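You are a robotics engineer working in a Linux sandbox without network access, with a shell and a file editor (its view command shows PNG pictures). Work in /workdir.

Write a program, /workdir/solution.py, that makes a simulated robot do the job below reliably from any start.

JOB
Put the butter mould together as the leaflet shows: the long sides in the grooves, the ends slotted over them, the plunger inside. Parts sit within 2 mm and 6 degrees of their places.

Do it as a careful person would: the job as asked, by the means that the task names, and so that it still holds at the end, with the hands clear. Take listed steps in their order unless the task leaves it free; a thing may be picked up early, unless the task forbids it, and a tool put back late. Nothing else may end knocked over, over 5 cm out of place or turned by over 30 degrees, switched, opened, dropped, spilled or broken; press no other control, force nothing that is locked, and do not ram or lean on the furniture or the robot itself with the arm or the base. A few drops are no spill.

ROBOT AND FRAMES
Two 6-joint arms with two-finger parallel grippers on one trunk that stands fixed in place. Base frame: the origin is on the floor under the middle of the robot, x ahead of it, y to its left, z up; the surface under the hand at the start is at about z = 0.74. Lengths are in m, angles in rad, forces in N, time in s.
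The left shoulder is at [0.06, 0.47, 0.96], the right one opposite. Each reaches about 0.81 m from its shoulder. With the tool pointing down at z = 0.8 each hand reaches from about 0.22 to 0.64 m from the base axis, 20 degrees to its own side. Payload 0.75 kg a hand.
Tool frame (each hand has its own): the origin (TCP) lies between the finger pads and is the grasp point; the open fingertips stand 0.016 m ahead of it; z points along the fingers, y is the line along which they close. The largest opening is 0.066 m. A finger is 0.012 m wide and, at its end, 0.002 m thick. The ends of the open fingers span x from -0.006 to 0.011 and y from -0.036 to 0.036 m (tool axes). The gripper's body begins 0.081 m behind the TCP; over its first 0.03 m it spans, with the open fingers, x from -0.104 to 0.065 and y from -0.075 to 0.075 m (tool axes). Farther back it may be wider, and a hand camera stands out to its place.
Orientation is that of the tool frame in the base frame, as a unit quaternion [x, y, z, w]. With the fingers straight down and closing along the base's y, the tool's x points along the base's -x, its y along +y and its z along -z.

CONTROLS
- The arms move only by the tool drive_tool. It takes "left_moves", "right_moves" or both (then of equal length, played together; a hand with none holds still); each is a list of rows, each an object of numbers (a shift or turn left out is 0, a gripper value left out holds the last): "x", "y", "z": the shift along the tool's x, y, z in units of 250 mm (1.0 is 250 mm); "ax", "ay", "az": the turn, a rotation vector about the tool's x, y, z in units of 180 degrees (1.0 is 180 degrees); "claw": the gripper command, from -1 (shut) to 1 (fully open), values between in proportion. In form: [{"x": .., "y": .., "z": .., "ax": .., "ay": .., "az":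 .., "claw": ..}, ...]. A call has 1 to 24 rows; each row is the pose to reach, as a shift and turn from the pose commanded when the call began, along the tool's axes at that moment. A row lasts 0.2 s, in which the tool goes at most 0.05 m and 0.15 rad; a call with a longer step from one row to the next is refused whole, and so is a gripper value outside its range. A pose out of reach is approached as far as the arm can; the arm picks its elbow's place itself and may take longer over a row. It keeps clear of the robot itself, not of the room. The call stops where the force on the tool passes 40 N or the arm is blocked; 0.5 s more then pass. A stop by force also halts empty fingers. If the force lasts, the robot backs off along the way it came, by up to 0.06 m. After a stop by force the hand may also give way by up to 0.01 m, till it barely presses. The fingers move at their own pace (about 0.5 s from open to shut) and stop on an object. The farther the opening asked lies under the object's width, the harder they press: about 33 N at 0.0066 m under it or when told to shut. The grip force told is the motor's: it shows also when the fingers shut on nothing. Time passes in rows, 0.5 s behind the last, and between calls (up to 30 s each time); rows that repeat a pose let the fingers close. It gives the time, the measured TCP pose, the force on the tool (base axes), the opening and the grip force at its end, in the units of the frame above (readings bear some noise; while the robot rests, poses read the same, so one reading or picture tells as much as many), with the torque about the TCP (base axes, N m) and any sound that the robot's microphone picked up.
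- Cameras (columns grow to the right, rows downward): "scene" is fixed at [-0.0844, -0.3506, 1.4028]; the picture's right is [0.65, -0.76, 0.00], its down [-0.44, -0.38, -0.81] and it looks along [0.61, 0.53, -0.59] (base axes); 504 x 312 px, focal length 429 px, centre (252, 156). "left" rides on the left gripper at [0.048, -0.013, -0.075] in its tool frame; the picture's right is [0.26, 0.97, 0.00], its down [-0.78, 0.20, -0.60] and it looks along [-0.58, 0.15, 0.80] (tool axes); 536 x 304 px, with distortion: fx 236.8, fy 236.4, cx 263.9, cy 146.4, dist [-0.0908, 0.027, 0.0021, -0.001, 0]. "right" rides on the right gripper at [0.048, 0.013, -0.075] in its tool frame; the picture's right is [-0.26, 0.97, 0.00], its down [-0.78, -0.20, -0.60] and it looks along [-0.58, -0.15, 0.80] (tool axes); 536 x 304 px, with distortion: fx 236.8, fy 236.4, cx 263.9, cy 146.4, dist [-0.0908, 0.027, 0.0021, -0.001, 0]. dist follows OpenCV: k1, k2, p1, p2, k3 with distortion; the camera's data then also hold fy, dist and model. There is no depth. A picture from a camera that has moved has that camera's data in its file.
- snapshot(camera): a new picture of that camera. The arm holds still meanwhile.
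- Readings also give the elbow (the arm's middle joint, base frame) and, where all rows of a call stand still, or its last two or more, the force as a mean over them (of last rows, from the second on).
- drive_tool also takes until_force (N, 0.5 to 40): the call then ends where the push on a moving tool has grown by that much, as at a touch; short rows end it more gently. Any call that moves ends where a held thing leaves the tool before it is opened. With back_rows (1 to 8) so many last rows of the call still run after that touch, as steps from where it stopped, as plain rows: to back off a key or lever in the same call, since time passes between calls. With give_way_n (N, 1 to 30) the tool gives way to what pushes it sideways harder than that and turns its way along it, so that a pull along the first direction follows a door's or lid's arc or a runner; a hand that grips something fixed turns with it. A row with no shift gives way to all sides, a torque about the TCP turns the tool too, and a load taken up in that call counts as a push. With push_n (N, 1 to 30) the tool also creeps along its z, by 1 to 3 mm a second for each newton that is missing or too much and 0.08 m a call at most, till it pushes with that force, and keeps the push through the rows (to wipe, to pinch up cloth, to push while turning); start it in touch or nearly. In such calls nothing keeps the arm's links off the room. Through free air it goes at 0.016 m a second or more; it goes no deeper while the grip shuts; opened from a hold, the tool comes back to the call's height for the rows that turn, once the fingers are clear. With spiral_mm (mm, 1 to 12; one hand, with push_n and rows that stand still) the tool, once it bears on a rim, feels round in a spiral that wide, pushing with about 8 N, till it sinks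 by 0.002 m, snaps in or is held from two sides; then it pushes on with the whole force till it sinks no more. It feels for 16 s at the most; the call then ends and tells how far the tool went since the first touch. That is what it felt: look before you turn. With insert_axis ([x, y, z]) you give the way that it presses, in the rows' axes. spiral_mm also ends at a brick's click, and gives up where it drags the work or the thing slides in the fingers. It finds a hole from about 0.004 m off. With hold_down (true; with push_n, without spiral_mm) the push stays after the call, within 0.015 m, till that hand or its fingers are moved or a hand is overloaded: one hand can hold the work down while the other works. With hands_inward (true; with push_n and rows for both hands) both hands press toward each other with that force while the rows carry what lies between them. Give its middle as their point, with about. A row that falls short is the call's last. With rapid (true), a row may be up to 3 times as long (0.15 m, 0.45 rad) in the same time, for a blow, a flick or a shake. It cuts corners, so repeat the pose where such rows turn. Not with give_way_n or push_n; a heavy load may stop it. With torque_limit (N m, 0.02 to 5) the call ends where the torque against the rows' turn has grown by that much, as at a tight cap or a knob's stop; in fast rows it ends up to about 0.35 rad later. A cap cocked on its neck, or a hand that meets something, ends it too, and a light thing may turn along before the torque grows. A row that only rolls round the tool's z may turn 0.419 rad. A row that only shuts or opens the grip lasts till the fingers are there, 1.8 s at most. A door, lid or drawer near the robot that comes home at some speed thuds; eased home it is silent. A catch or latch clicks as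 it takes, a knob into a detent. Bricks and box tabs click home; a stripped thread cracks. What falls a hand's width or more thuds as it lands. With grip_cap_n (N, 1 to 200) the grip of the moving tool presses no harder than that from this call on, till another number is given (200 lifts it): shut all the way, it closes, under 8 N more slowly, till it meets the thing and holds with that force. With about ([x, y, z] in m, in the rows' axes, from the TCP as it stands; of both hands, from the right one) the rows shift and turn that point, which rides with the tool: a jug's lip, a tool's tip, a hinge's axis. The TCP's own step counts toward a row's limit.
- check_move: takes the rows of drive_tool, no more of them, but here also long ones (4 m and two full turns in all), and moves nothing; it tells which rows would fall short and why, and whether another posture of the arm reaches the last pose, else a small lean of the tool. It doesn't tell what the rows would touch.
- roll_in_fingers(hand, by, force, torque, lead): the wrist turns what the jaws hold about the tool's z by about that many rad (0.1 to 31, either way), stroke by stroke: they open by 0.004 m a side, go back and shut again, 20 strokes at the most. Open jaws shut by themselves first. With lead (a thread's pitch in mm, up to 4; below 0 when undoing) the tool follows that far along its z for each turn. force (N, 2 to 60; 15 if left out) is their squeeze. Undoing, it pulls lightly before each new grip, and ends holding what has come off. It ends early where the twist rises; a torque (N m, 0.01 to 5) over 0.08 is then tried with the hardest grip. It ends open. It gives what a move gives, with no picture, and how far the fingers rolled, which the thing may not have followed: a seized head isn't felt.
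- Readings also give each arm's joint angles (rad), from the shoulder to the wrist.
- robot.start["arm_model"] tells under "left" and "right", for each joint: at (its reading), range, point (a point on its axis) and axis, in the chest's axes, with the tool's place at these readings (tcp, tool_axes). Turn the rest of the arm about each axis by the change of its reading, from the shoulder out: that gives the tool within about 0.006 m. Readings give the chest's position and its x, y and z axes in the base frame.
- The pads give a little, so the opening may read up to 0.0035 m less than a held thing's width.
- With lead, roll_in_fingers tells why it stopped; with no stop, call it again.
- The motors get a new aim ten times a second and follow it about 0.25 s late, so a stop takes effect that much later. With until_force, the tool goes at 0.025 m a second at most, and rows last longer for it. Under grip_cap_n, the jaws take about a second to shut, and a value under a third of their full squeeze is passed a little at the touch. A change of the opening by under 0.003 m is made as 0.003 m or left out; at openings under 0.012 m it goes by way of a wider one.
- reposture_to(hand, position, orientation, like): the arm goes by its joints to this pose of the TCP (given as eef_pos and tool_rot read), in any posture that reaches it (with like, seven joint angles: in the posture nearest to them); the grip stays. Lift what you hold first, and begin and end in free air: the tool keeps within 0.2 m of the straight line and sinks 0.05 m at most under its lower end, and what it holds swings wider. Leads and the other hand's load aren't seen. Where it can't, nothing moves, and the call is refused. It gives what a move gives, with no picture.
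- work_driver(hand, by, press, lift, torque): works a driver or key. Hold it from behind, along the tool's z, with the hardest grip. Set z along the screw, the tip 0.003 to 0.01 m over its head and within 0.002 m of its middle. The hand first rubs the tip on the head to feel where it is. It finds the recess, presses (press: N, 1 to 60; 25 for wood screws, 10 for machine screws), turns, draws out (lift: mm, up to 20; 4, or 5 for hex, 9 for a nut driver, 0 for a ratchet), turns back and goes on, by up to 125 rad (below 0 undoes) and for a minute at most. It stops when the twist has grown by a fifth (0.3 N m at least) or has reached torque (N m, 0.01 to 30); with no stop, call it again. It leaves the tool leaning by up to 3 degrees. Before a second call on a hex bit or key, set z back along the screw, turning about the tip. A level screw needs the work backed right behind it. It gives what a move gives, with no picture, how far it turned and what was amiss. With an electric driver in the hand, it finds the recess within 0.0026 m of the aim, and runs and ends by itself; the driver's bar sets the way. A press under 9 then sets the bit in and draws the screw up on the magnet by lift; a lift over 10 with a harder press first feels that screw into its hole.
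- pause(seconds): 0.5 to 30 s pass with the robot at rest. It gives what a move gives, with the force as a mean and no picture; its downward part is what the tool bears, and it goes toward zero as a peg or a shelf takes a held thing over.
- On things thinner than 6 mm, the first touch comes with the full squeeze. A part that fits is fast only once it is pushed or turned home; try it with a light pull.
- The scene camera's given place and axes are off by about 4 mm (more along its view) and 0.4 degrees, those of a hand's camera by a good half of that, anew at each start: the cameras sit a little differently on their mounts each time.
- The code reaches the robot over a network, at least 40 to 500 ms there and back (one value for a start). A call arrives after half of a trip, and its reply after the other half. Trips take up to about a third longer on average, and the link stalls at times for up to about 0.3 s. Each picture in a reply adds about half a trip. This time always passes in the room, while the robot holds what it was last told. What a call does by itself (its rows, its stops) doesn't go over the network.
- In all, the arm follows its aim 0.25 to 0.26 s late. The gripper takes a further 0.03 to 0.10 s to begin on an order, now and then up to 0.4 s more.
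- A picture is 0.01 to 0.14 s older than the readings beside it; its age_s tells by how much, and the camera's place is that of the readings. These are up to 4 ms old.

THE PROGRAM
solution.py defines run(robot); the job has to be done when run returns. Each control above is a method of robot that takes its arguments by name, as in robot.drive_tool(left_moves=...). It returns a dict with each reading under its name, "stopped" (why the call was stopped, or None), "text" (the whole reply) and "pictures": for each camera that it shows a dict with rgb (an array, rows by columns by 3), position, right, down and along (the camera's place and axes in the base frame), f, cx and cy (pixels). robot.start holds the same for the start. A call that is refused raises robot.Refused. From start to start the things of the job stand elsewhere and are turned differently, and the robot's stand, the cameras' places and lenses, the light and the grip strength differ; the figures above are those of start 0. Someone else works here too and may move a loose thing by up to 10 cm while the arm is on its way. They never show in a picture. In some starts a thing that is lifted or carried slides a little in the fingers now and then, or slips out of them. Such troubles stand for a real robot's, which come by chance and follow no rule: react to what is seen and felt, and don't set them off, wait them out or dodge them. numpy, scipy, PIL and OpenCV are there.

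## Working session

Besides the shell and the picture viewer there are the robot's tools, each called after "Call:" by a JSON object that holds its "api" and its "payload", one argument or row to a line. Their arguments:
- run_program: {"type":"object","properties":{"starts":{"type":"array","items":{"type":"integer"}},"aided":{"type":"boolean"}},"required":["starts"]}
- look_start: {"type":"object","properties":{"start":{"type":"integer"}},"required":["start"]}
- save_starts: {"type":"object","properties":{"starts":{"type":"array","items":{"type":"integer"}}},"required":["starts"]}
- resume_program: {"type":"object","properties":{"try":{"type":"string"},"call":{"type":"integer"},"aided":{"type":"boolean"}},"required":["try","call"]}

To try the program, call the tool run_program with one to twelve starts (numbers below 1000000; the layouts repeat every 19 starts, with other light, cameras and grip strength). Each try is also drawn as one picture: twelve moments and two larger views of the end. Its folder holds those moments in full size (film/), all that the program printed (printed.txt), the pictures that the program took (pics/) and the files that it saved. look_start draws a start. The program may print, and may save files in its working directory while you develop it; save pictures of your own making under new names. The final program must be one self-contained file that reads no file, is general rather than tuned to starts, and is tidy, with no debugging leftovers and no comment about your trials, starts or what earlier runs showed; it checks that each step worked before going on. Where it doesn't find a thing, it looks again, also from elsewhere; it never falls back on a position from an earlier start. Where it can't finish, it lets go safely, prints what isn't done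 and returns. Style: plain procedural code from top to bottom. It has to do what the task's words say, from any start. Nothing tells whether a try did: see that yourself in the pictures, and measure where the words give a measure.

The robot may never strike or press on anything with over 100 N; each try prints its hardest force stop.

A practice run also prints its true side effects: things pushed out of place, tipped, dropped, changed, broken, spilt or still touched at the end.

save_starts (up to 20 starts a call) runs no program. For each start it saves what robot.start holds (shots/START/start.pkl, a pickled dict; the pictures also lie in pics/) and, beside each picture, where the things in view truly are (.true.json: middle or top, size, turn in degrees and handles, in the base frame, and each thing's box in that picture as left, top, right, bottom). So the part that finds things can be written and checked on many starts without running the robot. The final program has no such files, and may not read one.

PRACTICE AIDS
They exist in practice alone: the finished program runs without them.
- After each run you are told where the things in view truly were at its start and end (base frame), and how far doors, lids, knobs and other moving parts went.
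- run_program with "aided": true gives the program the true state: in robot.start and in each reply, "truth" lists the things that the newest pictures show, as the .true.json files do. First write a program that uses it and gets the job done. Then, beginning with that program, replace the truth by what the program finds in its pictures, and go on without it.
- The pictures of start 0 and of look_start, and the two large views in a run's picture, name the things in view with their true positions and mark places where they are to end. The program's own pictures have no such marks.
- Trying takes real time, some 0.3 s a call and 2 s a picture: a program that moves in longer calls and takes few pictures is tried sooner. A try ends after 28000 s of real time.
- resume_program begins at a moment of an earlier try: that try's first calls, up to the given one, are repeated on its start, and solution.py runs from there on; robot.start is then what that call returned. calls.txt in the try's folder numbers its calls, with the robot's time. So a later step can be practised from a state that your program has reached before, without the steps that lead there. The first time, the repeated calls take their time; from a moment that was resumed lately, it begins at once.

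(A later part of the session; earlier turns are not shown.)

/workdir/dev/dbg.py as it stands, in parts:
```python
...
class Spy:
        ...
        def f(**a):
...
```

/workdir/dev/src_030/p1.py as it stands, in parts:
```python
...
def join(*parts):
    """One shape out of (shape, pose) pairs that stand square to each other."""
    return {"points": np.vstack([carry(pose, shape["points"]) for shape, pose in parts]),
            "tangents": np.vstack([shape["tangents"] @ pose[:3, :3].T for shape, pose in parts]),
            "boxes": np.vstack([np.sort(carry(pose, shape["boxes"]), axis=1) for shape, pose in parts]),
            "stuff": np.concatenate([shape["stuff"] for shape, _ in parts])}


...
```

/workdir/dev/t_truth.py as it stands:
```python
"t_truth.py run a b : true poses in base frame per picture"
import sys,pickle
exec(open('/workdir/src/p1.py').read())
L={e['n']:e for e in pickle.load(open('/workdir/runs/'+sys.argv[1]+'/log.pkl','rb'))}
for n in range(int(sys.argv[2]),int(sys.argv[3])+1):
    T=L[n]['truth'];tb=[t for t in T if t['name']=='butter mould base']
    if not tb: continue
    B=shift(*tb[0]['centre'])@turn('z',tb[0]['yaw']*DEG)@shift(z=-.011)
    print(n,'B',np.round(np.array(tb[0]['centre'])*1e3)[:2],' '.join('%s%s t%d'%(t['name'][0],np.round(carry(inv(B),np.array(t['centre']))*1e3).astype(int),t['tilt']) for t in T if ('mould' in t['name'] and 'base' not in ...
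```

View /workdir/dev/z1.png

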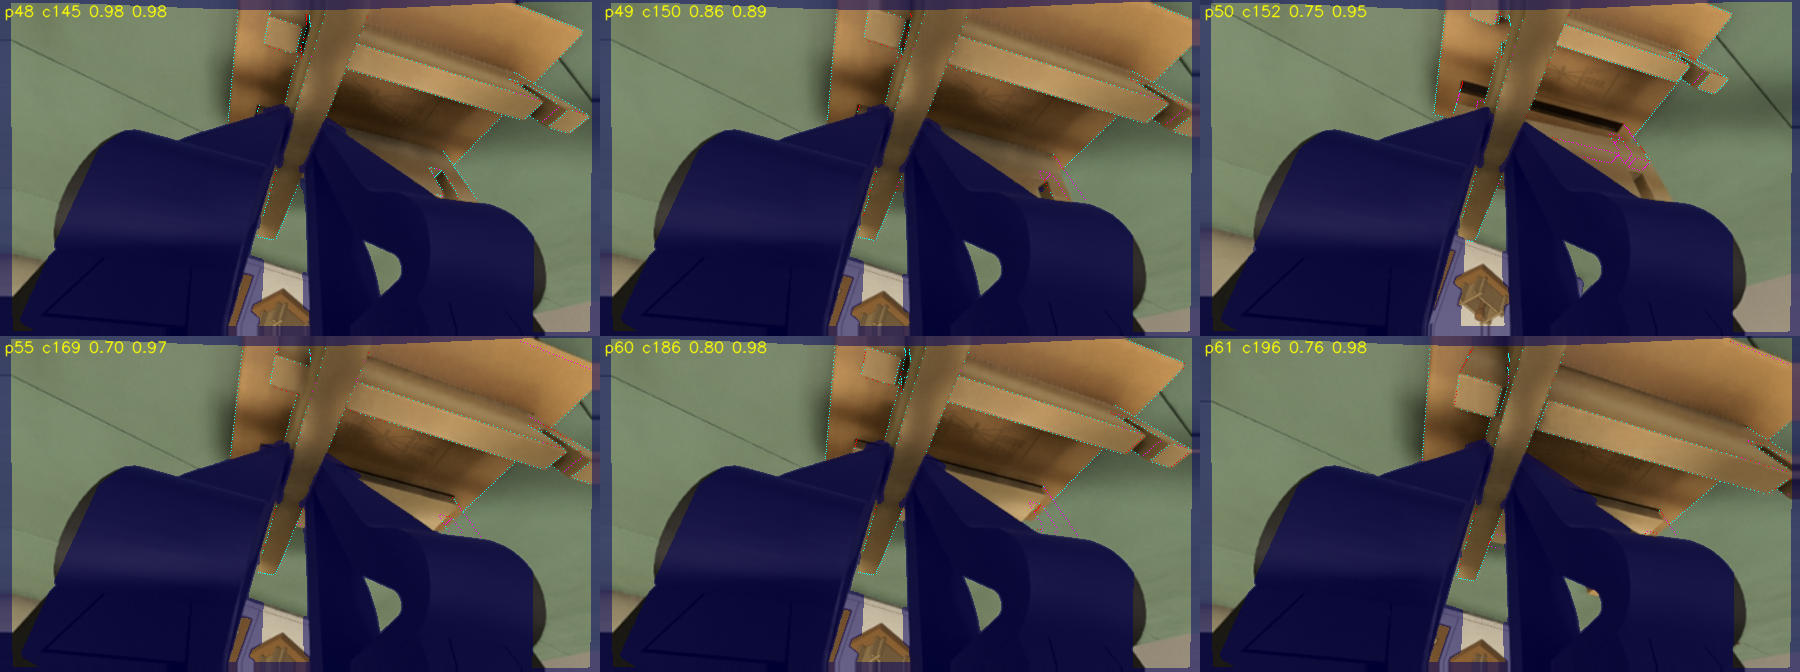

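```bash
cd /workdir
cat > dev/t_down.py <<'EOF'
"end descents: trace of x,y per step"
import sys,glob,re
kind=sys.argv[1];only=sys.argv[2]
for pre in sys.argv[3:]:
  for d in sorted(glob.glob('/workdir/runs/%s_start*'%pre)):
    tr=[]
    for l in open(d+'/dbg.txt'):
        w=l.split(); v=lambda i=0:[float(x) for x in re.findall(r'\[(.*?)\]',l)[i].split()]
        if w[2]=='HOVER': tr=[('H',v(),[0,0])]
        if w[2]=='DOWN': tr.append(('D',v(),v(1)))
        if w[2]=='LOOK': tr.append(('L',v(),None))
        if w[2]=='END': tr.append(('E',v(),None))
        if w[2]=='SEAT' and w[3]==kind:
            bad=float(w[-1])>3
            if only=='all' or (only=='bad')==bad:
                t=[t for t in tr if t[0] in 'HE' or 15<t[1][2]<34]
                print(d.split('/')[-1].replace('_start','/').ljust(7),' '.join('%s%.0f(%.1f,%.1f)%s'%(k,o[2],o[0],o[1],'' if not s or k=='H' else 's%.1f,%.1f'%tuple(s)) for k,o,s in t))
EOF
python dev/t_down.py end bad 028 030 031 | cut -c1-260
```

```text
028/10  H54(0.5,0.1) D32(0.2,0.2)s-0.2,0.9 L32(-1.1,1.1) D29(-0.3,1.0)s0.3,0.3 D25(-0.4,0.8)s0.3,-0.2 D23(-0.9,0.4)s0.3,-0.6 E23(-0.5,0.6)
028/10  H56(0.5,-0.1) D34(-1.4,1.6)s-0.1,-0.7 L33(-1.3,1.7) D33(-0.1,0.3)s0.6,-1.6 L33(-1.3,0.9) D30(0.6,0.8)s1.2,-2.0 L31(-1.1,1.0) D27(-0.4,0.4)s1.8,-2.0 D26(-1.4,0.2)s1.8,-2.0 D26(-2.0,-0.1)s2.0,-2.0 E25(-1.6,0.2)
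028/10  H56(-0.8,0.5) D33(1.2,0.6)s2.0,-2.0 L33(0.8,1.1) D30(0.7,0.4)s1.6,-2.0 L30(0.1,0.9) D29(-0.7,0.1)s1.6,-2.0 E29(-1.9,0.1)
028/10  H55(0.1,-0.3) D30(-0.3,0.8)s0.6,0.8 L30(-1.0,1.2) D29(-0.3,1.0)s1.1,0.2 L29(-1.0,1.2) D27(1.1,1.0)s1.6,-0.4 D26(0.8,0.8)s1.1,-0.9 D26(-1.2,0.3)s0.6,-1.3 E26(-1.2,1.1)
028/10  H54(-0.6,-0.1) D32(0.2,0.6)s1.7,0.2 L33(-0.8,1.1) D28(-0.3,0.5)s2.0,-0.3 D26(-0.5,0.6)s2.0,-0.3 E26(-1.1,1.2)
028/10  H56(-0.3,-0.4) D33(-0.5,1.6)s0.5,-2.0 L33(-0.9,1.7) D32(-0.5,0.8)s0.9,-2.0 L32(-1.0,1.5) D29(0.6,1.3)s1.4,-2.0 L29(-0.6,1.7) D29(0.1,1.1)s1.4,-2.0 D24(-0.0,1.0)s1.4,-2.0 D23(-0.6,0.8)s1.4,-2.0 D22(-2.1,-0.1)s1.7,-2.0 E22(0.1,1.0)
028/3   H55(0.5,0.1) D31(0.0,0.5)s0.0,-1.0 L26(0.9,0.2) D25(0.9,0.2)s-0.5,-1.0 E25(1.0,0.1)
028/3   H56(-0.5,-0.4) D33(-0.5,0.5)s1.0,0.0 L33(-0.3,0.2) D29(0.1,0.8)s1.0,0.0 D26(-0.8,0.6)s1.0,-0.4 D25(-1.9,0.6)s1.4,-0.4 E25(-0.7,0.2)
028/4   H55(-0.5,0.6) D32(0.3,-0.3)s-1.3,0.1 L33(-1.1,1.2) D29(-1.4,-0.6)s-0.8,-0.5 D25(-2.6,-1.0)s-0.1,-0.5 D24(2.9,-0.2)s1.2,0.1 E24(4.1,1.5)
028/4   H54(-0.7,0.9) E46(2.5,0.1)
028/4   H55(-0.3,0.7) E35(-1.7,1.7)
028/4   H55(-0.2,0.4) D31(-0.3,-0.3)s0.4,0.3 L31(-1.1,0.4) D27(-0.0,-1.0)s0.9,0.3 D26(0.2,-0.5)s0.9,0.8 E26(-0.8,0.2)
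028/8   H55(0.6,-0.4) D33(-0.6,-0.3)s1.8,0.0 L32(0.1,-0.1) D28(0.4,0.8)s1.8,0.0 D25(0.7,0.4)s1.8,-0.4 D23(-0.9,-0.1)s1.4,-0.4 E23(1.1,0.2)
028/8   H56(0.5,-0.1) D33(-0.6,0.2)s0.9,-2.0 L32(-0.2,-0.4) D29(-0.3,-0.3)s0.9,-2.0 L29(0.1,-0.5) D25(0.3,-0.5)s0.9,-2.0 D25(-0.5,-0.7)s0.9,-2.0 E24(0.0,-1.2)
028/8   H55(-0.3,-0.5) D32(-0.5,0.4)s1.0,-0.3 L31(0.0,0.1) D28(0.1,0.6)s1.0,-0.3 D25(0.1,0.8)s1.0,-0.6 D21(0.1,1.0)s1.0,-1.0 D15(0.1,1.1)s1.0,-1.5 E10(0.1,2.3)
028/8   H55(0.3,-0.5) D30(0.6,0.7)s-0.7,-1.5 L30(0.9,-0.0) D28(0.5,0.4)s-1.1,-1.5 D22(-0.2,-0.0)s-1.1,-1.5 D20(-0.9,-0.4)s-1.1,-1.5 D16(-1.2,-0.3)s-0.6,-1.5 E3(-0.1,-0.2)
030/1   H56(-0.2,-0.2) D32(0.4,-0.2)s0.0,0.0 L30(-0.3,-1.2) D31(0.6,1.2)s0.0,0.6 L31(0.6,0.7) D27(0.8,1.1)s0.0,0.3 D24(0.8,0.6)s-0.4,-0.3 E23(-0.5,0.3)
030/13  H54(-0.3,0.1) D34(1.9,-0.5)s-0.5,-0.4 L33(1.9,-0.5) D33(1.3,0.1)s-1.4,-0.4 L33(1.3,0.3) D32(0.1,0.2)s-2.0,-0.4 L32(0.9,0.6) D31(-0.6,0.3)s-2.0,-0.4 E30(-1.1,-1.3)
030/13  H55(0.3,-0.4) D32(-0.6,-0.3)s0.2,0.2 L32(-1.2,-0.1) D31(-0.9,-0.3)s0.8,0.2 L31(-1.4,0.0) D30(-1.1,-0.1)s1.5,0.2 L29(-1.3,0.1) D28(-1.5,0.3)s2.0,0.2 D26(-1.2,0.5)s2.0,0.2 E25(-1.0,0.6)
030/13  H55(-0.2,-0.3) D33(0.2,0.6)s0.3,-0.8 L33(-1.0,0.8) D31(-0.7,0.3)s0.8,-1.2 L31(-1.2,0.8) D28(-1.2,0.8)s1.4,-1.6 D25(-1.3,0.6)s2.0,-2.0 E24(-0.9,0.7)
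031/22  H55(-0.5,0.6) E34(0.8,0.6)
031/22  H55(-0.4,0.1) D34(-0.5,0.4)s1.2,0.0 L34(-0.7,0.6) D31(0.3,0.2)s1.6,0.0 E30(-1.1,0.1)
031/31  H55(0.1,-0.2) D32(1.0,0.5)s-0.5,0.3 L31(1.5,-0.2) D31(1.7,0.2)s-1.2,0.3 L31(1.4,-0.1) D30(1.6,0.1)s-2.0,0.3 L30(1.4,-0.6) D29(1.5,-0.8)s-2.0,0.3 L29(1.3,-0.8) D29(1.2,-0.6)s-2.0,0.7 E27(0.9,-0.8)
031/32  H56(-0.3,0.1) D32(0.9,0.3)s-1.5,-0.4 L32(0.4,-0.0) D28(1.7,-0.2)s-1.5,-0.4 D26(0.9,-0.5)s-2.0,-0.4 D25(-3.0,0.4)s-2.0,-0.4 E25(-4.0,0.4)
031/32  H54(-0.3,0.1) D31(-0.8,1.2)s-1.1,0.0 L31(-0.8,1.3) D31(0.2,0.2)s-0.7,-0.6 L31(-0.6,0.3) D26(-0.6,1.2)s-0.7,-0.6 D24(-0.5,1.0)s-0.7,-1.3 D24(-3.0,1.6)s-0.7,-1.8 E23(0.1,1.6)
031/32  H55(0.6,0.0) D31(-0.1,0.1)s-2.0,-1.8 L31(-0.7,0.2) D26(-0.4,-0.6)s-1.6,-1.8 D23(-0.4,0.1)s-1.6,-1.8 D20(-0.5,0.6)s-1.6,-1.8 D16(-0.3,0.5)s-1.6,-1.8 E9(-0.9,1.9)
031/34  H56(-0.1,-0.2) D33(0.1,0.5)s0.8,-0.4 L33(0.3,0.1) D28(1.1,0.1)s0.8,-0.4 D25(0.7,0.1)s0.2,-0.4 D24(-0.8,-0.0)s-0.1,-0.4 E26(0.1,-0.4)
031/34  H56(-0.4,-0.0) D33(0.5,0.6)s0.0,0.0 L33(-1.0,-0.0) D30(-0.3,0.1)s0.5,0.0 L30(-1.1,-0.1) D27(-1.6,0.8)s1.1,0.0 D26(-2.5,1.2)s1.9,-0.4 E25(-1.1,1.0)
```

```bash
cd /workdir
python dev/t_insp0.py 031; for o in "baset=.05" "baset=.3" "baset=1" "baset=1 basez=1"; do echo $o; python dev/t_insp.py passes=4 floor=.5 z=3 pitch=2 $o 2>/dev/null | sed -n '3,4p'; done; echo; for s in 27 30; do echo == $s; grep -B5 -A1 "TROUBLE" runs/031_start$s/dbg.txt | grep -v CHECKPOINT | cut -c1-150 | head -42; done
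```

```text
76
baset=.05
plunger 16 mean [0.27, -0.1, 0.45] sd [0.57, 0.46, 0.2] max z seated 0.8 max pitch 0.0 min ev 0.84
per run: toward cam, side, z, x->cam, y->cam [-0.27, -0.12, 0.2, -0.24, -0.14] [0.22, 0.37, 0.13, 0.35, 0.28]
baset=.3
plunger 16 mean [0.27, -0.11, 0.52] sd [0.57, 0.47, 0.23] max z seated 0.9 max pitch 0.0 min ev 0.83
per run: toward cam, side, z, x->cam, y->cam [-0.27, -0.11, 0.22, -0.22, -0.14] [0.23, 0.37, 0.13, 0.34, 0.28]
baset=1
plunger 16 mean [0.3, -0.07, 0.57] sd [0.7, 0.61, 0.28] max z seated 1.3 max pitch 0.0 min ev 0.39
per run: toward cam, side, z, x->cam, y->cam [-0.25, -0.13, 0.24, -0.2, -0.14] [0.29, 0.37, 0.14, 0.36, 0.34]
baset=1 basez=1
plunger 16 mean [0.24, -0.07, 0.86] sd [0.61, 0.51, 0.31] max z seated 1.4 max pitch 0.0 min ev 0.65
per run: toward cam, side, z, x->cam, y->cam [-0.23, -0.1, 0.5, -0.16, -0.13] [0.26, 0.34, 0.19, 0.34, 0.29]

== 27
c96 p31 sight right end rack ok fits 1 m0.98 s212 z2.1 moved [-9.8 -7.8 -0.0 | 0.00 -0.00 0.16]
c96 p31 part end 2 ok e0.97 s87 moved [0.0 0.0 -0.0 | 0.07 -0.03 -0.05] true-est [-1.  1. -0.] tilt 0
c96 p31 GRIP end 2 right [0.0 0.0 34.6 | 0.00 156.00 0.00] at [616.6 -132.5 748.0 | 0.00 -0.00 -1.84]
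c98 p32 sight right end rack ok fits 1 m0.99 s149 z0.8 moved [-0.7 -0.7 0.0 | -0.00 -0.00 0.22]
c100 p33 sight right end rack ok fits 4 m0.77 s115 z2.9 moved [29.4 6.7 -0.0 | 0.00 0.00 -0.63]
c100 p33 TROUBLE the end rack has moved
--
c121 p37 sight right end rack ok fits 5 m0.71 s170 z0.2 moved [0.6 -0.5 -0.0 | 0.00 -0.00 0.09]
c121 p37 part end 2 ok e0.77 s79 moved [0.2 0.2 0.1 | 0.27 -0.09 0.05] true-est [ 0. -1. -0.] tilt 0
c121 p37 GRIP end 2 right [0.0 0.0 34.6 | 0.00 147.00 0.00] at [645.8 -127.8 748.0 | 0.00 -0.00 -2.16]
c123 p38 sight right end rack ok fits 5 m0.82 s139 z0.6 moved [0.7 -0.7 0.0 | -0.00 -0.00 0.29]
c125 p39 sight right end rack FAILED fits 5 m0.64 s102 z1.0 moved [0.0 0.0 0.0 | 0.00 -0.00 0.00]
c125 p39 TROUBLE the end rack has moved
--
c148 p44 sight right end rack FAILED fits 5 m0.55 s122 z0.6 moved [0.0 0.0 0.0 | 0.00 -0.00 0.00]
c150 p45 sight right end rack ok fits 5 m0.70 s137 z0.5 moved [-0.4 -0.5 0.0 | 0.00 -0.01 0.87]
c150 p45 part end 2 ok e0.19 s15 moved [0.0 0.4 0.0 | 0.15 -0.00 0.09] true-est [44. -5. -1.] tilt 11
c150 p45 GRIP end 2 right [0.0 0.0 34.6 | 0.00 147.00 0.00] at [646.6 -129.0 748.0 | 0.01 -0.01 -1.00]
c152 p46 sight right end rack FAILED fits 5 m0.54 s92 z0.6 moved [0.0 0.0 0.0 | 0.00 0.00 0.00]
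c152 p46 TROUBLE the end rack has moved
== 30
c187 p57 part end 1 ok e0.98 s93 moved [0.0 0.2 0.0 | 0.19 -0.02 0.05] true-est [-3.  2. -0.] tilt 0
c187 p57 GRIP end 1 right [0.0 0.0 34.6 | 0.00 150.00 0.00] at [600.0 -85.3 748.0 | 0.00 -0.00 -3.44]
c189 p58 sight right end rack ok fits 1 m0.93 s127 z0.5 moved [0.2 -0.3 0.0 | -0.00 -0.00 -0.06]
c191 p59 sight right end rack ok fits 5 m0.79 s87 z2.3 moved [-1.0 0.6 0.0 | 0.00 0.00 0.02]
c193 p60 sight right end rack FAILED fits 5 m0.31 s51 z0.2 moved [0.0 -0.0 0.0 | 0.00 0.00 -0.00]
c193 p60 TROUBLE the end rack has moved
--
c214 p64 sight right end rack FAILED fits 5 m0.47 s56 z0.9 moved [0.0 -0.0 0.0 | 0.00 0.00 -0.00]
c216 p65 sight right end rack FAILED fits 5 m0.49 s42 z0.8 moved [0.0 -0.0 0.0 | 0.00 0.00 -0.00]
c218 p66 sight right end rack FAILED fits 5 m0.44 s44 z2.1 moved [0.0 -0.0 0.0 | 0.00 0.00 -0.00]
c220 p67 sight right end rack FAILED fits 5 m0.47 s55 z0.5 moved [0.0 -0.0 0.0 | 0.00 0.00 -0.00]
c220 p67 TROUBLE the end rack isn't as it was
--
c245 p73 sight right end rack ok fits 3 m0.96 s51 z0.4 moved [7.1 -32.7 0.0 | -0.00 0.00 11.91]
c245 p73 GRIP end 1 right [38.0 -0.0 34.6 | 0.00 153.00 0.00] at [614.6 -114.0 747.6 | 13.80 0.59 8.40]
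c247 p74 sight right end 1 ok fits 1 m0.97 s70 z0.2 moved [0.9 -0.3 -0.3 | 0.09 0.24 -0.07]
c249 p75 sight right end 1 ok fits 3 m0.95 s93 z1.6 moved [-9.8 -1.9 5.3 | -14.91 4.06 1.28]
c251 p76 sight right end 1 ok fits 3 m0.97 s68 z0.3 moved [-2.9 1.0 -3.7 | 0.07 -3.60 -2.59]
c251 p76 TROUBLE the end 1 has moved
--
c272 p80 sight right end 1 ok fits 1 m0.92 s77 z0.6 moved [-0.6 1.3 0.2 | 1.32 -0.16 0.11]
c272 p80 sight right end rack ok fits 1 m0.96 s48 z0.8 moved [-5.1 0.2 -0.0 | 0.00 -0.00 -0.39]
c272 p80 GRIP end 1 right [0.0 0.0 34.6 | 0.00 159.00 0.00] at [602.2 -117.0 748.6 | 0.33 -0.08 7.69]
c274 p81 sight right end 1 ok fits 1 m0.98 s86 z0.4 moved [2.1 -0.6 -1.4 | -0.14 -0.32 0.03]
c276 p82 sight right end 1 ok fits 3 m0.97 s96 z0.8 moved [21.4 0.6 -0.6 | -0.15 -0.67 0.64]
c276 p82 TROUBLE the end 1 has moved
--
c297 p86 sight right end rack ok fits 1 m0.96 s52 z0.5 moved [-0.7 -0.3 -0.0 | 0.00 0.00 -0.06]
c297 p86 GRIP end 1 right [0.0 0.0 34.6 | 0.00 153.00 0.00] at [624.7 -113.6 747.1 | 0.14 -0.76 8.04]
c299 p87 sight right end 1 ok fits 1 m0.96 s75 z1.3 moved [-6.1 -0.1 5.6 | -0.69 2.73 -0.73]
c301 p88 sight right end 1 ok fits 1 m0.98 s106 z2.8 moved [5.9 0.4 -3.7 | 0.48 -2.20 0.56]
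c303 p89 sight right end 1 ok fits 3 m0.96 s95 z1.0 moved [18.0 -0.5 -1.5 | 0.21 7.61 0.12]
c303 p89 TROUBLE the end 1 has moved
--
c326 p94 sight right end 1 ok fits 1 m0.97 s87 z0.3 moved [2.5 -0.1 -0.3 | -0.17 -0.18 0.12]
c328 p95 sight right end 1 ok fits 1 m0.92 s92 z3.5 moved [3.4 0.8 0.5 | 0.10 -0.51 -0.25]
c330 p96 sight right end 1 ok fits 1 m0.98 s105 z2.5 moved [1.2 0.3 -0.2 | -0.05 -0.16 -0.02]
c332 p97 sight right end 1 ok fits 3 m0.99 s104 z0.1 moved [3.2 -0.6 -0.3 | -0.34 -0.17 -0.50]
c334 p98 sight right end 1 ok fits 1 m0.97 s104 z3.0 moved [1.7 0.6 0.0 | 0.07 -0.18 -0.00]
c334 p98 TROUBLE the end 1 has moved
```

```bash
cd /workdir; wc -l src/*.py; cat src/p5.py
```

```text
  214 src/p1.py
  301 src/p2.py
  516 src/p3.py
  385 src/p4.py
  393 src/p5.py
 1809 total


# ---------------------------------------------------------------- putting the mould together

PLACES = {"long": [shift(0, side * GROOVE_Y, BASE_TOP - GROOVE_DEPTH) for side in (1, -1)],
          "end": [shift(side * NOTCH_X, 0, BASE_TOP) @ ACROSS for side in (1, -1)],
          "plunger": [shift(z=BASE_TOP)]}
# How far above its place a part meets what it goes into, below which height it is caught in there, and below
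# which height it may be let go.
MOUTHS = {"long": GROOVE_DEPTH, "end": 53 * MM, "plunger": 53 * MM}
CAUGHT = {"long": 3.5 * MM, "end": 22 * MM, "plunger": 45 * MM}
SEATED = {"long": 3 * MM, "end": 22 * MM, "plunger": 4 * MM}
# How far a part may be out of line before it is lowered: along it, across it, and turned.
ALLOWED = {"long": np.array([0.6 * MM, 0.35 * MM, 0.25 * DEG]), "end": np.array([0.6 * MM, 0.5 * MM, 0.4 * DEG]),
           "plunger": np.array([0.4 * MM, 0.6 * MM, 0.4 * DEG])}
# Between which heights a part is measured again on its way down: an end just before its notches engage.
LOOK_AGAIN = {"long": (0, 0), "end": (29 * MM, 37 * MM), "plunger": (6 * MM, 13 * MM)}
APPROACH = [((60 * MM, 70 * MM, travel), (50 * MM, 20 * MM, settle)),
            ((130 * MM, 50 * MM, travel), (40 * MM, 22 * MM, settle))]
# Small changes of aim, along and across the part, for one attempt after the other.
NUDGES = np.array([(0, 0), (0, 1), (0, -1), (1, 0), (-1, 0), (0, 2), (0, -2), (0, 0)])
NUDGE_SIZE = {"long": 0.5 * MM, "end": 1.5 * MM, "plunger": 0.5 * MM}


def base_in_reach(arm, pose, spare=0.0):
    """Whether the arm reaches all the places straight down, with the base at this pose."""
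    away = pose[:3, 3] - SHOULDER[arm["hand"]]
    pose = shift(*spare * away[:2] / norm(away[:2])) @ pose
    return all(reaches(arm, facing(arm, pose @ place) @ GRIPS[kind] @ POINT_DOWN, MOUTHS[kind] + 45 * MM)
               for kind in PLACES for place in PLACES[kind])


def bring_base(cell):
    """Finds the base, and draws it nearer if the left hand can't work all over it."""
    left = cell["arms"]["left"]
    locate(cell, "base")
    for _ in range(4):
        look_at(cell, left, "base")
        if base_in_reach(left, pose_of(cell, "base"), 4 * MM):
            return
        free_hands(cell)
        drag(cell, left, "base", lambda pose: base_in_reach(left, pose, 20 * MM), 0.25, 0)
    raise RuntimeError("the base is out of reach")


def misplacement(place, pose):
    """The shift and turn of a part from its place; both ways round are alike."""
    pose = inv(place) @ pose
    return to_vector(pose if pose[0, 0] > 0 else pose @ HALF_TURN)


def standing_out(kind, off):
    """How far above its place the higher end of a part stands."""
    return off[2] + abs(off[4]) * {"long": LONG_LENGTH, "end": END_LENGTH, "plunger": 0}[kind] / 2


def fitted(cell, kind):
    return [name for name in things_on(cell, "base") if cell["things"][name]["kind"] == kind]


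def place_of(cell, name):
    thing = cell["things"][name]
    return min(PLACES[thing["kind"]], key=lambda place: norm(place[:2, 3] - thing["pose"][:2, 3]))


def held_off_place(cell, name, place):
    return misplacement(pose_of(cell, "base") @ place, pose_of(cell, name))


def measure_work(cell, name, over_mould=True):
    """Measures the base and the part in the left hand in one picture. With the mould behind it, the plunger
    shows too poorly for that."""
    arm, base = cell["arms"]["left"], pose_of(cell, "base")
    view = view_with(cell, arm, name)
    found = sight(cell, arm, view, "base")
    if name != "plunger" or not over_mould:
        check_hold(cell, arm, view, name, fresh=name == "plunger")
    if not found or apart(pose_of(cell, "base"), base)[0] > 15 * MM:
        raise RuntimeError("the base has moved")


def mouth_of(cell, name, place):
    """The place, moved to suit the parts already on the base, and turned the way the left hand gets at it.
    A long side is aimed a little farther out, as the arm gives toward its shoulder when it bears down."""
    def middle(kind):
        return np.mean([cell["things"][part]["pose"][:2, 3] for part in fitted(cell, kind)], axis=0)

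    arm, kind = cell["arms"]["left"], cell["things"][name]["kind"]
    grip = grip_on(cell, arm, name)
    if kind != "long":
        place = shift(middle("long" if kind == "end" else "end")[0], middle("long")[1]) @ place
    if toward_shoulder(arm, pose_of(cell, "base") @ place @ grip) < 0:
        place = place @ HALF_TURN
    return place @ shift(-0.7 * MM * grip[0, 0]) if kind == "long" else place


def tool_over(cell, name, mouth, height):
    """Where the left tool has to be for its part to stand so high over the mouth."""
    rise = shift(z=MOUTHS[cell["things"][name]["kind"]] + height)
    return pose_of(cell, "base") @ mouth @ rise @ grip_on(cell, cell["arms"]["left"], name)


def line_up(cell, name, mouth):
    """Brings the held part to rest just over its mouth, again and again till it is well in line."""
    kind = cell["things"][name]["kind"]

    def in_line(slack):
        off = held_off_place(cell, name, mouth)
        return (abs(off[[0, 1, 5]]) < slack * ALLOWED[kind]).all() and norm(off[3:5]) < slack * DEG

    for count in range(12):
        settle(cell["arms"]["left"], tool_over(cell, name, mouth, 2.5 * MM))
        if count == 0 or in_line(1.4 + 0.17 * count):
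            measure_work(cell, name)
            say("HOVER", count, held_off_place(cell, name, mouth) / np.repeat([MM, DEG], 3))
            if in_line(1 + 0.12 * count):
                return


def lower_in(cell, name, mouth):
    """Lowers the held part in short steps, steering it, till it is held up."""
    arm, kind = cell["arms"]["left"], cell["things"][name]["kind"]
    off, steered = held_off_place(cell, name, mouth), np.zeros(2)
    aim = off[2]
    while off[2] - aim < (7 if off[2] < CAUGHT[kind] else 3.5) * MM and aim > -3 * MM and norm(off[:2]) < 5 * MM:
        sink = 4 * MM
        if LOOK_AGAIN[kind][0] < off[2] < LOOK_AGAIN[kind][1]:
            measure_work(cell, name)
            off, lag = held_off_place(cell, name, mouth), off[2] - aim
            aim, sink = off[2] - lag, 1.3 * MM if abs(off[:2]).max() > 1.2 * MM else sink
            say("LOOK", off / np.repeat([MM, DEG], 3))
        steer = np.clip(steered - 0.5 * off[:2] * (abs(off[:2]) > 0.6 * MM), -2 * MM, 2 * MM) - steered
        step = (pose_of(cell, "base") @ mouth)[:3, :3] @ np.r_[steer, -sink]
        move(arm, shift(*step) @ true_tool(arm, "goal"), step=2.5 * MM)
        off, aim, steered = held_off_place(cell, name, mouth), aim - sink, steered + steer
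        say("DOWN %.1f" % (aim / MM), off / np.repeat([MM, DEG], 3), steered / MM)
    loosen(cell, arm, "base", 2 * MM, 0.5 * DEG)
    relax(arm)
    measure_work(cell, name)
    say("END", held_off_place(cell, name, mouth) / np.repeat([MM, DEG], 3))


def fit_in(cell, name, place):
    """Puts the part that the left hand holds into its place."""
    arm, kind, mouth = cell["arms"]["left"], cell["things"][name]["kind"], mouth_of(cell, name, place)
    park(cell["arms"]["right"])
    for attempt, nudge in enumerate(NUDGES * NUDGE_SIZE[kind]):
        if attempt == 0 or name == "plunger":
            for back, height, go in APPROACH[name == "plunger"]:
                tool = tool_over(cell, name, mouth, height)
                go(arm, shift(*back * tool[:2, 0]) @ tool)
                measure_work(cell, name, back < 0.1)
        if not sits_well(cell, name) or not reaches(arm, tool_over(cell, name, mouth, 25 * MM)):
            put_down(cell, arm, name)
            raise RuntimeError(f"the {name} can't be put in with this grip")
        line_up(cell, name, mouth @ shift(*nudge))
        lower_in(cell, name, mouth @ shift(*nudge))
        off = held_off_place(cell, name, place)
        say("SEAT", name, "%.1f" % (standing_out(kind, off) / MM))
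        if standing_out(kind, off) < SEATED[kind] and norm(off[:2]) < 4 * MM:
            put_on(cell, name, "base", pose_of(cell, "base") @ place @ shift(*off[:2]))
            let_go(arm, WIDTHS[kind][0] + 20 * MM)
            return
        move(arm, shift(z=MOUTHS[kind] + 20 * MM - off[2]) @ true_tool(arm, "goal"), step=5 * MM)
        measure_work(cell, name)
    raise RuntimeError(f"the {name} didn't go in")


def view_mould(cell, swings):
    """Two views of the mould, each with the base's pose in it, fitted by the base's own edges alone."""
    arm, sights = cell["arms"]["left"], []
    spread = spread_of(MM, MM, 0.1 * MM, 0.05 * DEG, 0.05 * DEG, DEG)
    for swing in swings:
        view = view_from_above(cell, arm, pose_of(cell, "base")[:3, 3] + [0, 0, 0.04], 0.21, swing * DEG)
        if sight(cell, arm, view, "base"):
            base = inv(true_camera(arm)) @ pose_of(cell, "base")
            parts = parts_seen(cell, base)
            sights.append((view, fit_edges(view, base_shape([]), base, spread, parts, (4, 4, 3, 2.5))["pose"]))
        if len(sights) == 2:
            return sights
    return lose(cell, "base")


def parts_seen(cell, base, without=None):
    """The parts on the base as (shape, pose in the camera's frame)."""
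    parts = [cell["things"][name] for name in things_on(cell, "base") if name != without]
    return [(SHAPES[part["kind"]], base @ part["pose"]) for part in parts]


def fit_fitted(cell, sights, name, pose):
    """Fits a part near this pose on the base to the views in turn, the plunger by its knob. Gives how well it
    agrees with them, and its pose."""
    kind, scores = cell["things"][name]["kind"], []
    spread = spread_of(1.5 * MM, 1.5 * MM, 3 * MM, np.array([1, 2, 1]) * (0.1 if kind == "plunger" else 1) * DEG)
    for view, base in sights * 2:
        shape = knob_outline(view, base @ pose) if kind == "plunger" else SHAPES[kind]
        others = [(base_shape([]), base)] + parts_seen(cell, base, name)
        fit = fit_edges(view, shape, base @ pose, spread, others, (5, 4, 3, 2.5))
        pose, spread = inv(base) @ fit["pose"], fit["spread"] + spread_of([0.5 * MM] * 3, [0.05 * DEG] * 3)
        scores.append(fit["even"])
    return np.mean(scores[len(sights):]), pose


def gauge(cell, sights, name):
    """Notes how the part sits in its place or, if it is lost, in an empty one. Tells whether it was seen there.
    A board that stands out, and that pressing won't bring home, counts as fallen."""
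    thing = cell["things"][name]
    kind, middle = thing["kind"], shift(*middle_of(SHAPES[thing["kind"]]))
    places = [place_of(cell, name)] if thing["on"] else [place for its, place in empty_places(cell) if its == kind]
    for rise, place in product(np.arange(0, MOUTHS[kind], 6 * MM), places):
        score, pose = fit_fitted(cell, sights, name, place @ shift(z=rise))
        off = misplacement(place @ middle, pose @ middle)
        say("VIEW", name, "rise %.0f" % (rise / MM), "%.2f" % score, off / np.repeat([MM, DEG], 3))
        if score > 0.7 and norm(off[:2]) < 6 * MM:
            high = standing_out(kind, off) > 2.4 * MM
            say("INSPECT", name, off / np.repeat([MM, DEG], 3), "top %.1f" % (standing_out(kind, off) / MM), truth_on_base(cell, name, place))
            if high and (kind == "long" or (kind == "end" and thing["pinches"] > 1)):
                say("NOTE high board", name)
                put_on(cell, name, None, pose_of(cell, "base") @ pose, astray=True)
            else:
                pose = place @ shift(*off[:2], max(off[2], 2 * MM) if high else 0)
                put_on(cell, name, "base", pose_of(cell, "base") @ pose)
            return True
    return False


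def inspect(cell):
    """Measures the parts on the base, and looks there for lost ones. Looks again at one that doesn't show."""
    lost = [name for name, thing in cell["things"].items()
            if thing["kind"] in PLACES and thing["pose"] is None and thing["last_seen"] is not None]
    names = things_on(cell, "base") + lost
    for swings in ((-85, 85, -45, 45), (-45, 45, -20, 20)):
        if names:
            sights = view_mould(cell, swings)
            names = [name for name in names if not gauge(cell, sights, name) and name not in lost]
    for name in names:
        say("NOTE unseen", name)
        forget(cell, name)


def off_place(cell, name):
    return misplacement(place_of(cell, name), cell["things"][name]["pose"])[:3]


def needs_pinch(cell, name):
    """Whether an end stands out, or an end or the plunger is too far aside. The grooves centre the long sides."""
    thing, off = cell["things"][name], off_place(cell, name)
    aside = norm(off[:2]) > (1.3 + 0.15 * thing["pinches"]) * MM
    return {"long": False, "end": off[2] > MM or (aside and abs(off[1]) > 0.6 * MM), "plunger": aside}[thing["kind"]]


def true_up(cell, name):
    """Pinches an end or the plunger's knob right at its place, which draws it there, and presses it down."""
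    arm, thing, off = cell["arms"]["left"], cell["things"][name], off_place(cell, name)
    place, opening = place_of(cell, name), WIDTHS[thing["kind"]][0] + 14 * MM
    if name == "plunger":
        spot, top = place @ turn("z", np.arctan2(off[0], -off[1])), GRIPS[name]
    else:
        spot, top = place, shift(z=END_HEIGHT + off[2] + 4 * MM)
    grip = plan_grip(arm, pose_of(cell, "base") @ spot, top)
    if grip is None:
        raise RuntimeError(f"the {name} is out of reach")
    say("NOTE true up", name, off / MM)
    thing["pinches"] += 1
    close_in(cell, arm, "base", spot @ grip, opening, 0.3 * MM)
    set_fingers(arm, 0)
    if off[2] > MM:
        move(arm, shift(z=-off[2] - 4 * MM) @ true_tool(arm, "goal"), step=1.5 * MM)
    thing["pose"] = place
    let_go(arm, opening)


def empty_places(cell):
    """The places still to be filled, in the leaflet's order."""
    return [(kind, place) for kind in PLACES for place in PLACES[kind]
            if not any(place_of(cell, name) is place for name in fitted(cell, kind))]


def next_part(cell, kind):
    """Of the loose parts of this kind, the one to take first: one in a hand, one that is off its block and can be
    gripped, the nearer one on the block, and last a fallen one that is hemmed in."""
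    def rank(name):
        holder = cell["things"][name]["on"]
        if holder in cell["arms"]:
            return -1
        locate(cell, holder or name)
        if holder == kind + " rack":
            return min(norm(pose_of(cell, name)[:3, 3] - point) for point in SHOULDER.values())
        return 0 if best_hand(cell, name)[1] is not None else 2

    return min((name for name, thing in cell["things"].items() if thing["kind"] == kind and thing["on"] != "base"),
               key=rank)


def find_missing(cell):
    for name, thing in cell["things"].items():
        if thing["kind"] in PLACES and thing["pose"] is None:
            locate(cell, name)
            say("NOTE found", name, fmt(thing["pose"]))


def next_step(cell):
    """Mends what the inspection has found amiss, or else puts the next part in. Tells whether there was need."""
    order, gaps = list(PLACES), empty_places(cell)
    parts = [name for kind in order for name in fitted(cell, kind)]
    too_soon = [name for name in parts if gaps and order.index(cell["things"][name]["kind"]) > order.index(gaps[0][0])]
    askew = [name for name in parts if needs_pinch(cell, name)]
    if too_soon or ("plunger" in parts and off_place(cell, "plunger")[2] > MM):
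        say("NOTE take off", parts[-1])
        take(cell, parts[-1])
    elif askew and not things_on(cell, "left"):
        true_up(cell, askew[0])
    elif gaps:
        kind, place = gaps[0]
        name = next_part(cell, kind)
        fetch(cell, name)
        fit_in(cell, name, place)
    else:
        return False
    return True


def assemble(cell):
    """Takes one step after the other, each followed by an inspection, till all the parts sit well."""
    bring_base(cell)
    for _ in range(24):
        if not things_on(cell, "left"):
            inspect(cell)
        find_missing(cell)
        if not next_step(cell):
            return
    raise RuntimeError("the parts don't sit well yet")


def recover(cell):
    """Notes what the hands have lost, frees the empty ones, and lifts both clear."""
    reply = cell["robot"].pause(seconds=1)
    for arm in cell["arms"].values():
        take_readings(arm, reply)
        for name in things_on(cell, arm["hand"]):
            if not holds(arm):
                forget(cell, name)
    for arm in sorted(cell["arms"].values(), key=lambda arm: len(things_on(cell, arm["hand"]))):
        if things_on(cell, arm["hand"]):
            relax(arm)
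        elif true_tool(arm)[2, 3] < TRAVEL_Z + 30 * MM:
            let_go(arm, min(arm["opening"] + 8 * MM, WIDEST))
        move(arm, raised(true_tool(arm), TRAVEL_Z))
        renew_aim(arm)


def persist(cell, step, attempts):
    """Does the step; after any trouble, recovers and tries again, with empty hands if the trouble is the same as
    before. Tells whether it got through."""
    troubles = []
    for _ in range(attempts):
        try:
            if troubles:
                recover(cell)
            if len(troubles) > 1 and troubles[-1] == troubles[-2]:
                free_hands(cell)
            step(cell)
            return True
        except (RuntimeError, cell["robot"].Refused) as trouble:
            print("Trouble:", trouble); say("TROUBLE", trouble)
            troubles.append(str(trouble))
    return False


def first_look(cell):
    names = ["base", "long rack", "end rack", "plunger"]
    survey(cell, names)
    for name in names:
        locate(cell, name)


def withdraw(cell):
    free_hands(cell)
    for arm in cell["arms"].values():
        park(arm)


def run(robot):
    cell = {"robot": robot, "things": make_things(), "arms": {hand: make_arm(robot, hand) for hand in SHOULDER}}
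    persist(cell, first_look, 2)
    done = persist(cell, assemble, 16)
    persist(cell, withdraw, 3)
    if done:
        print("The mould is together.")
    elif empty_places(cell):
        print("Not done. Still to be put in:", ", ".join(kind for kind, _ in empty_places(cell)))
    else:
        print("Not done: the parts are in, but may be more than 2 mm from their places.")
```

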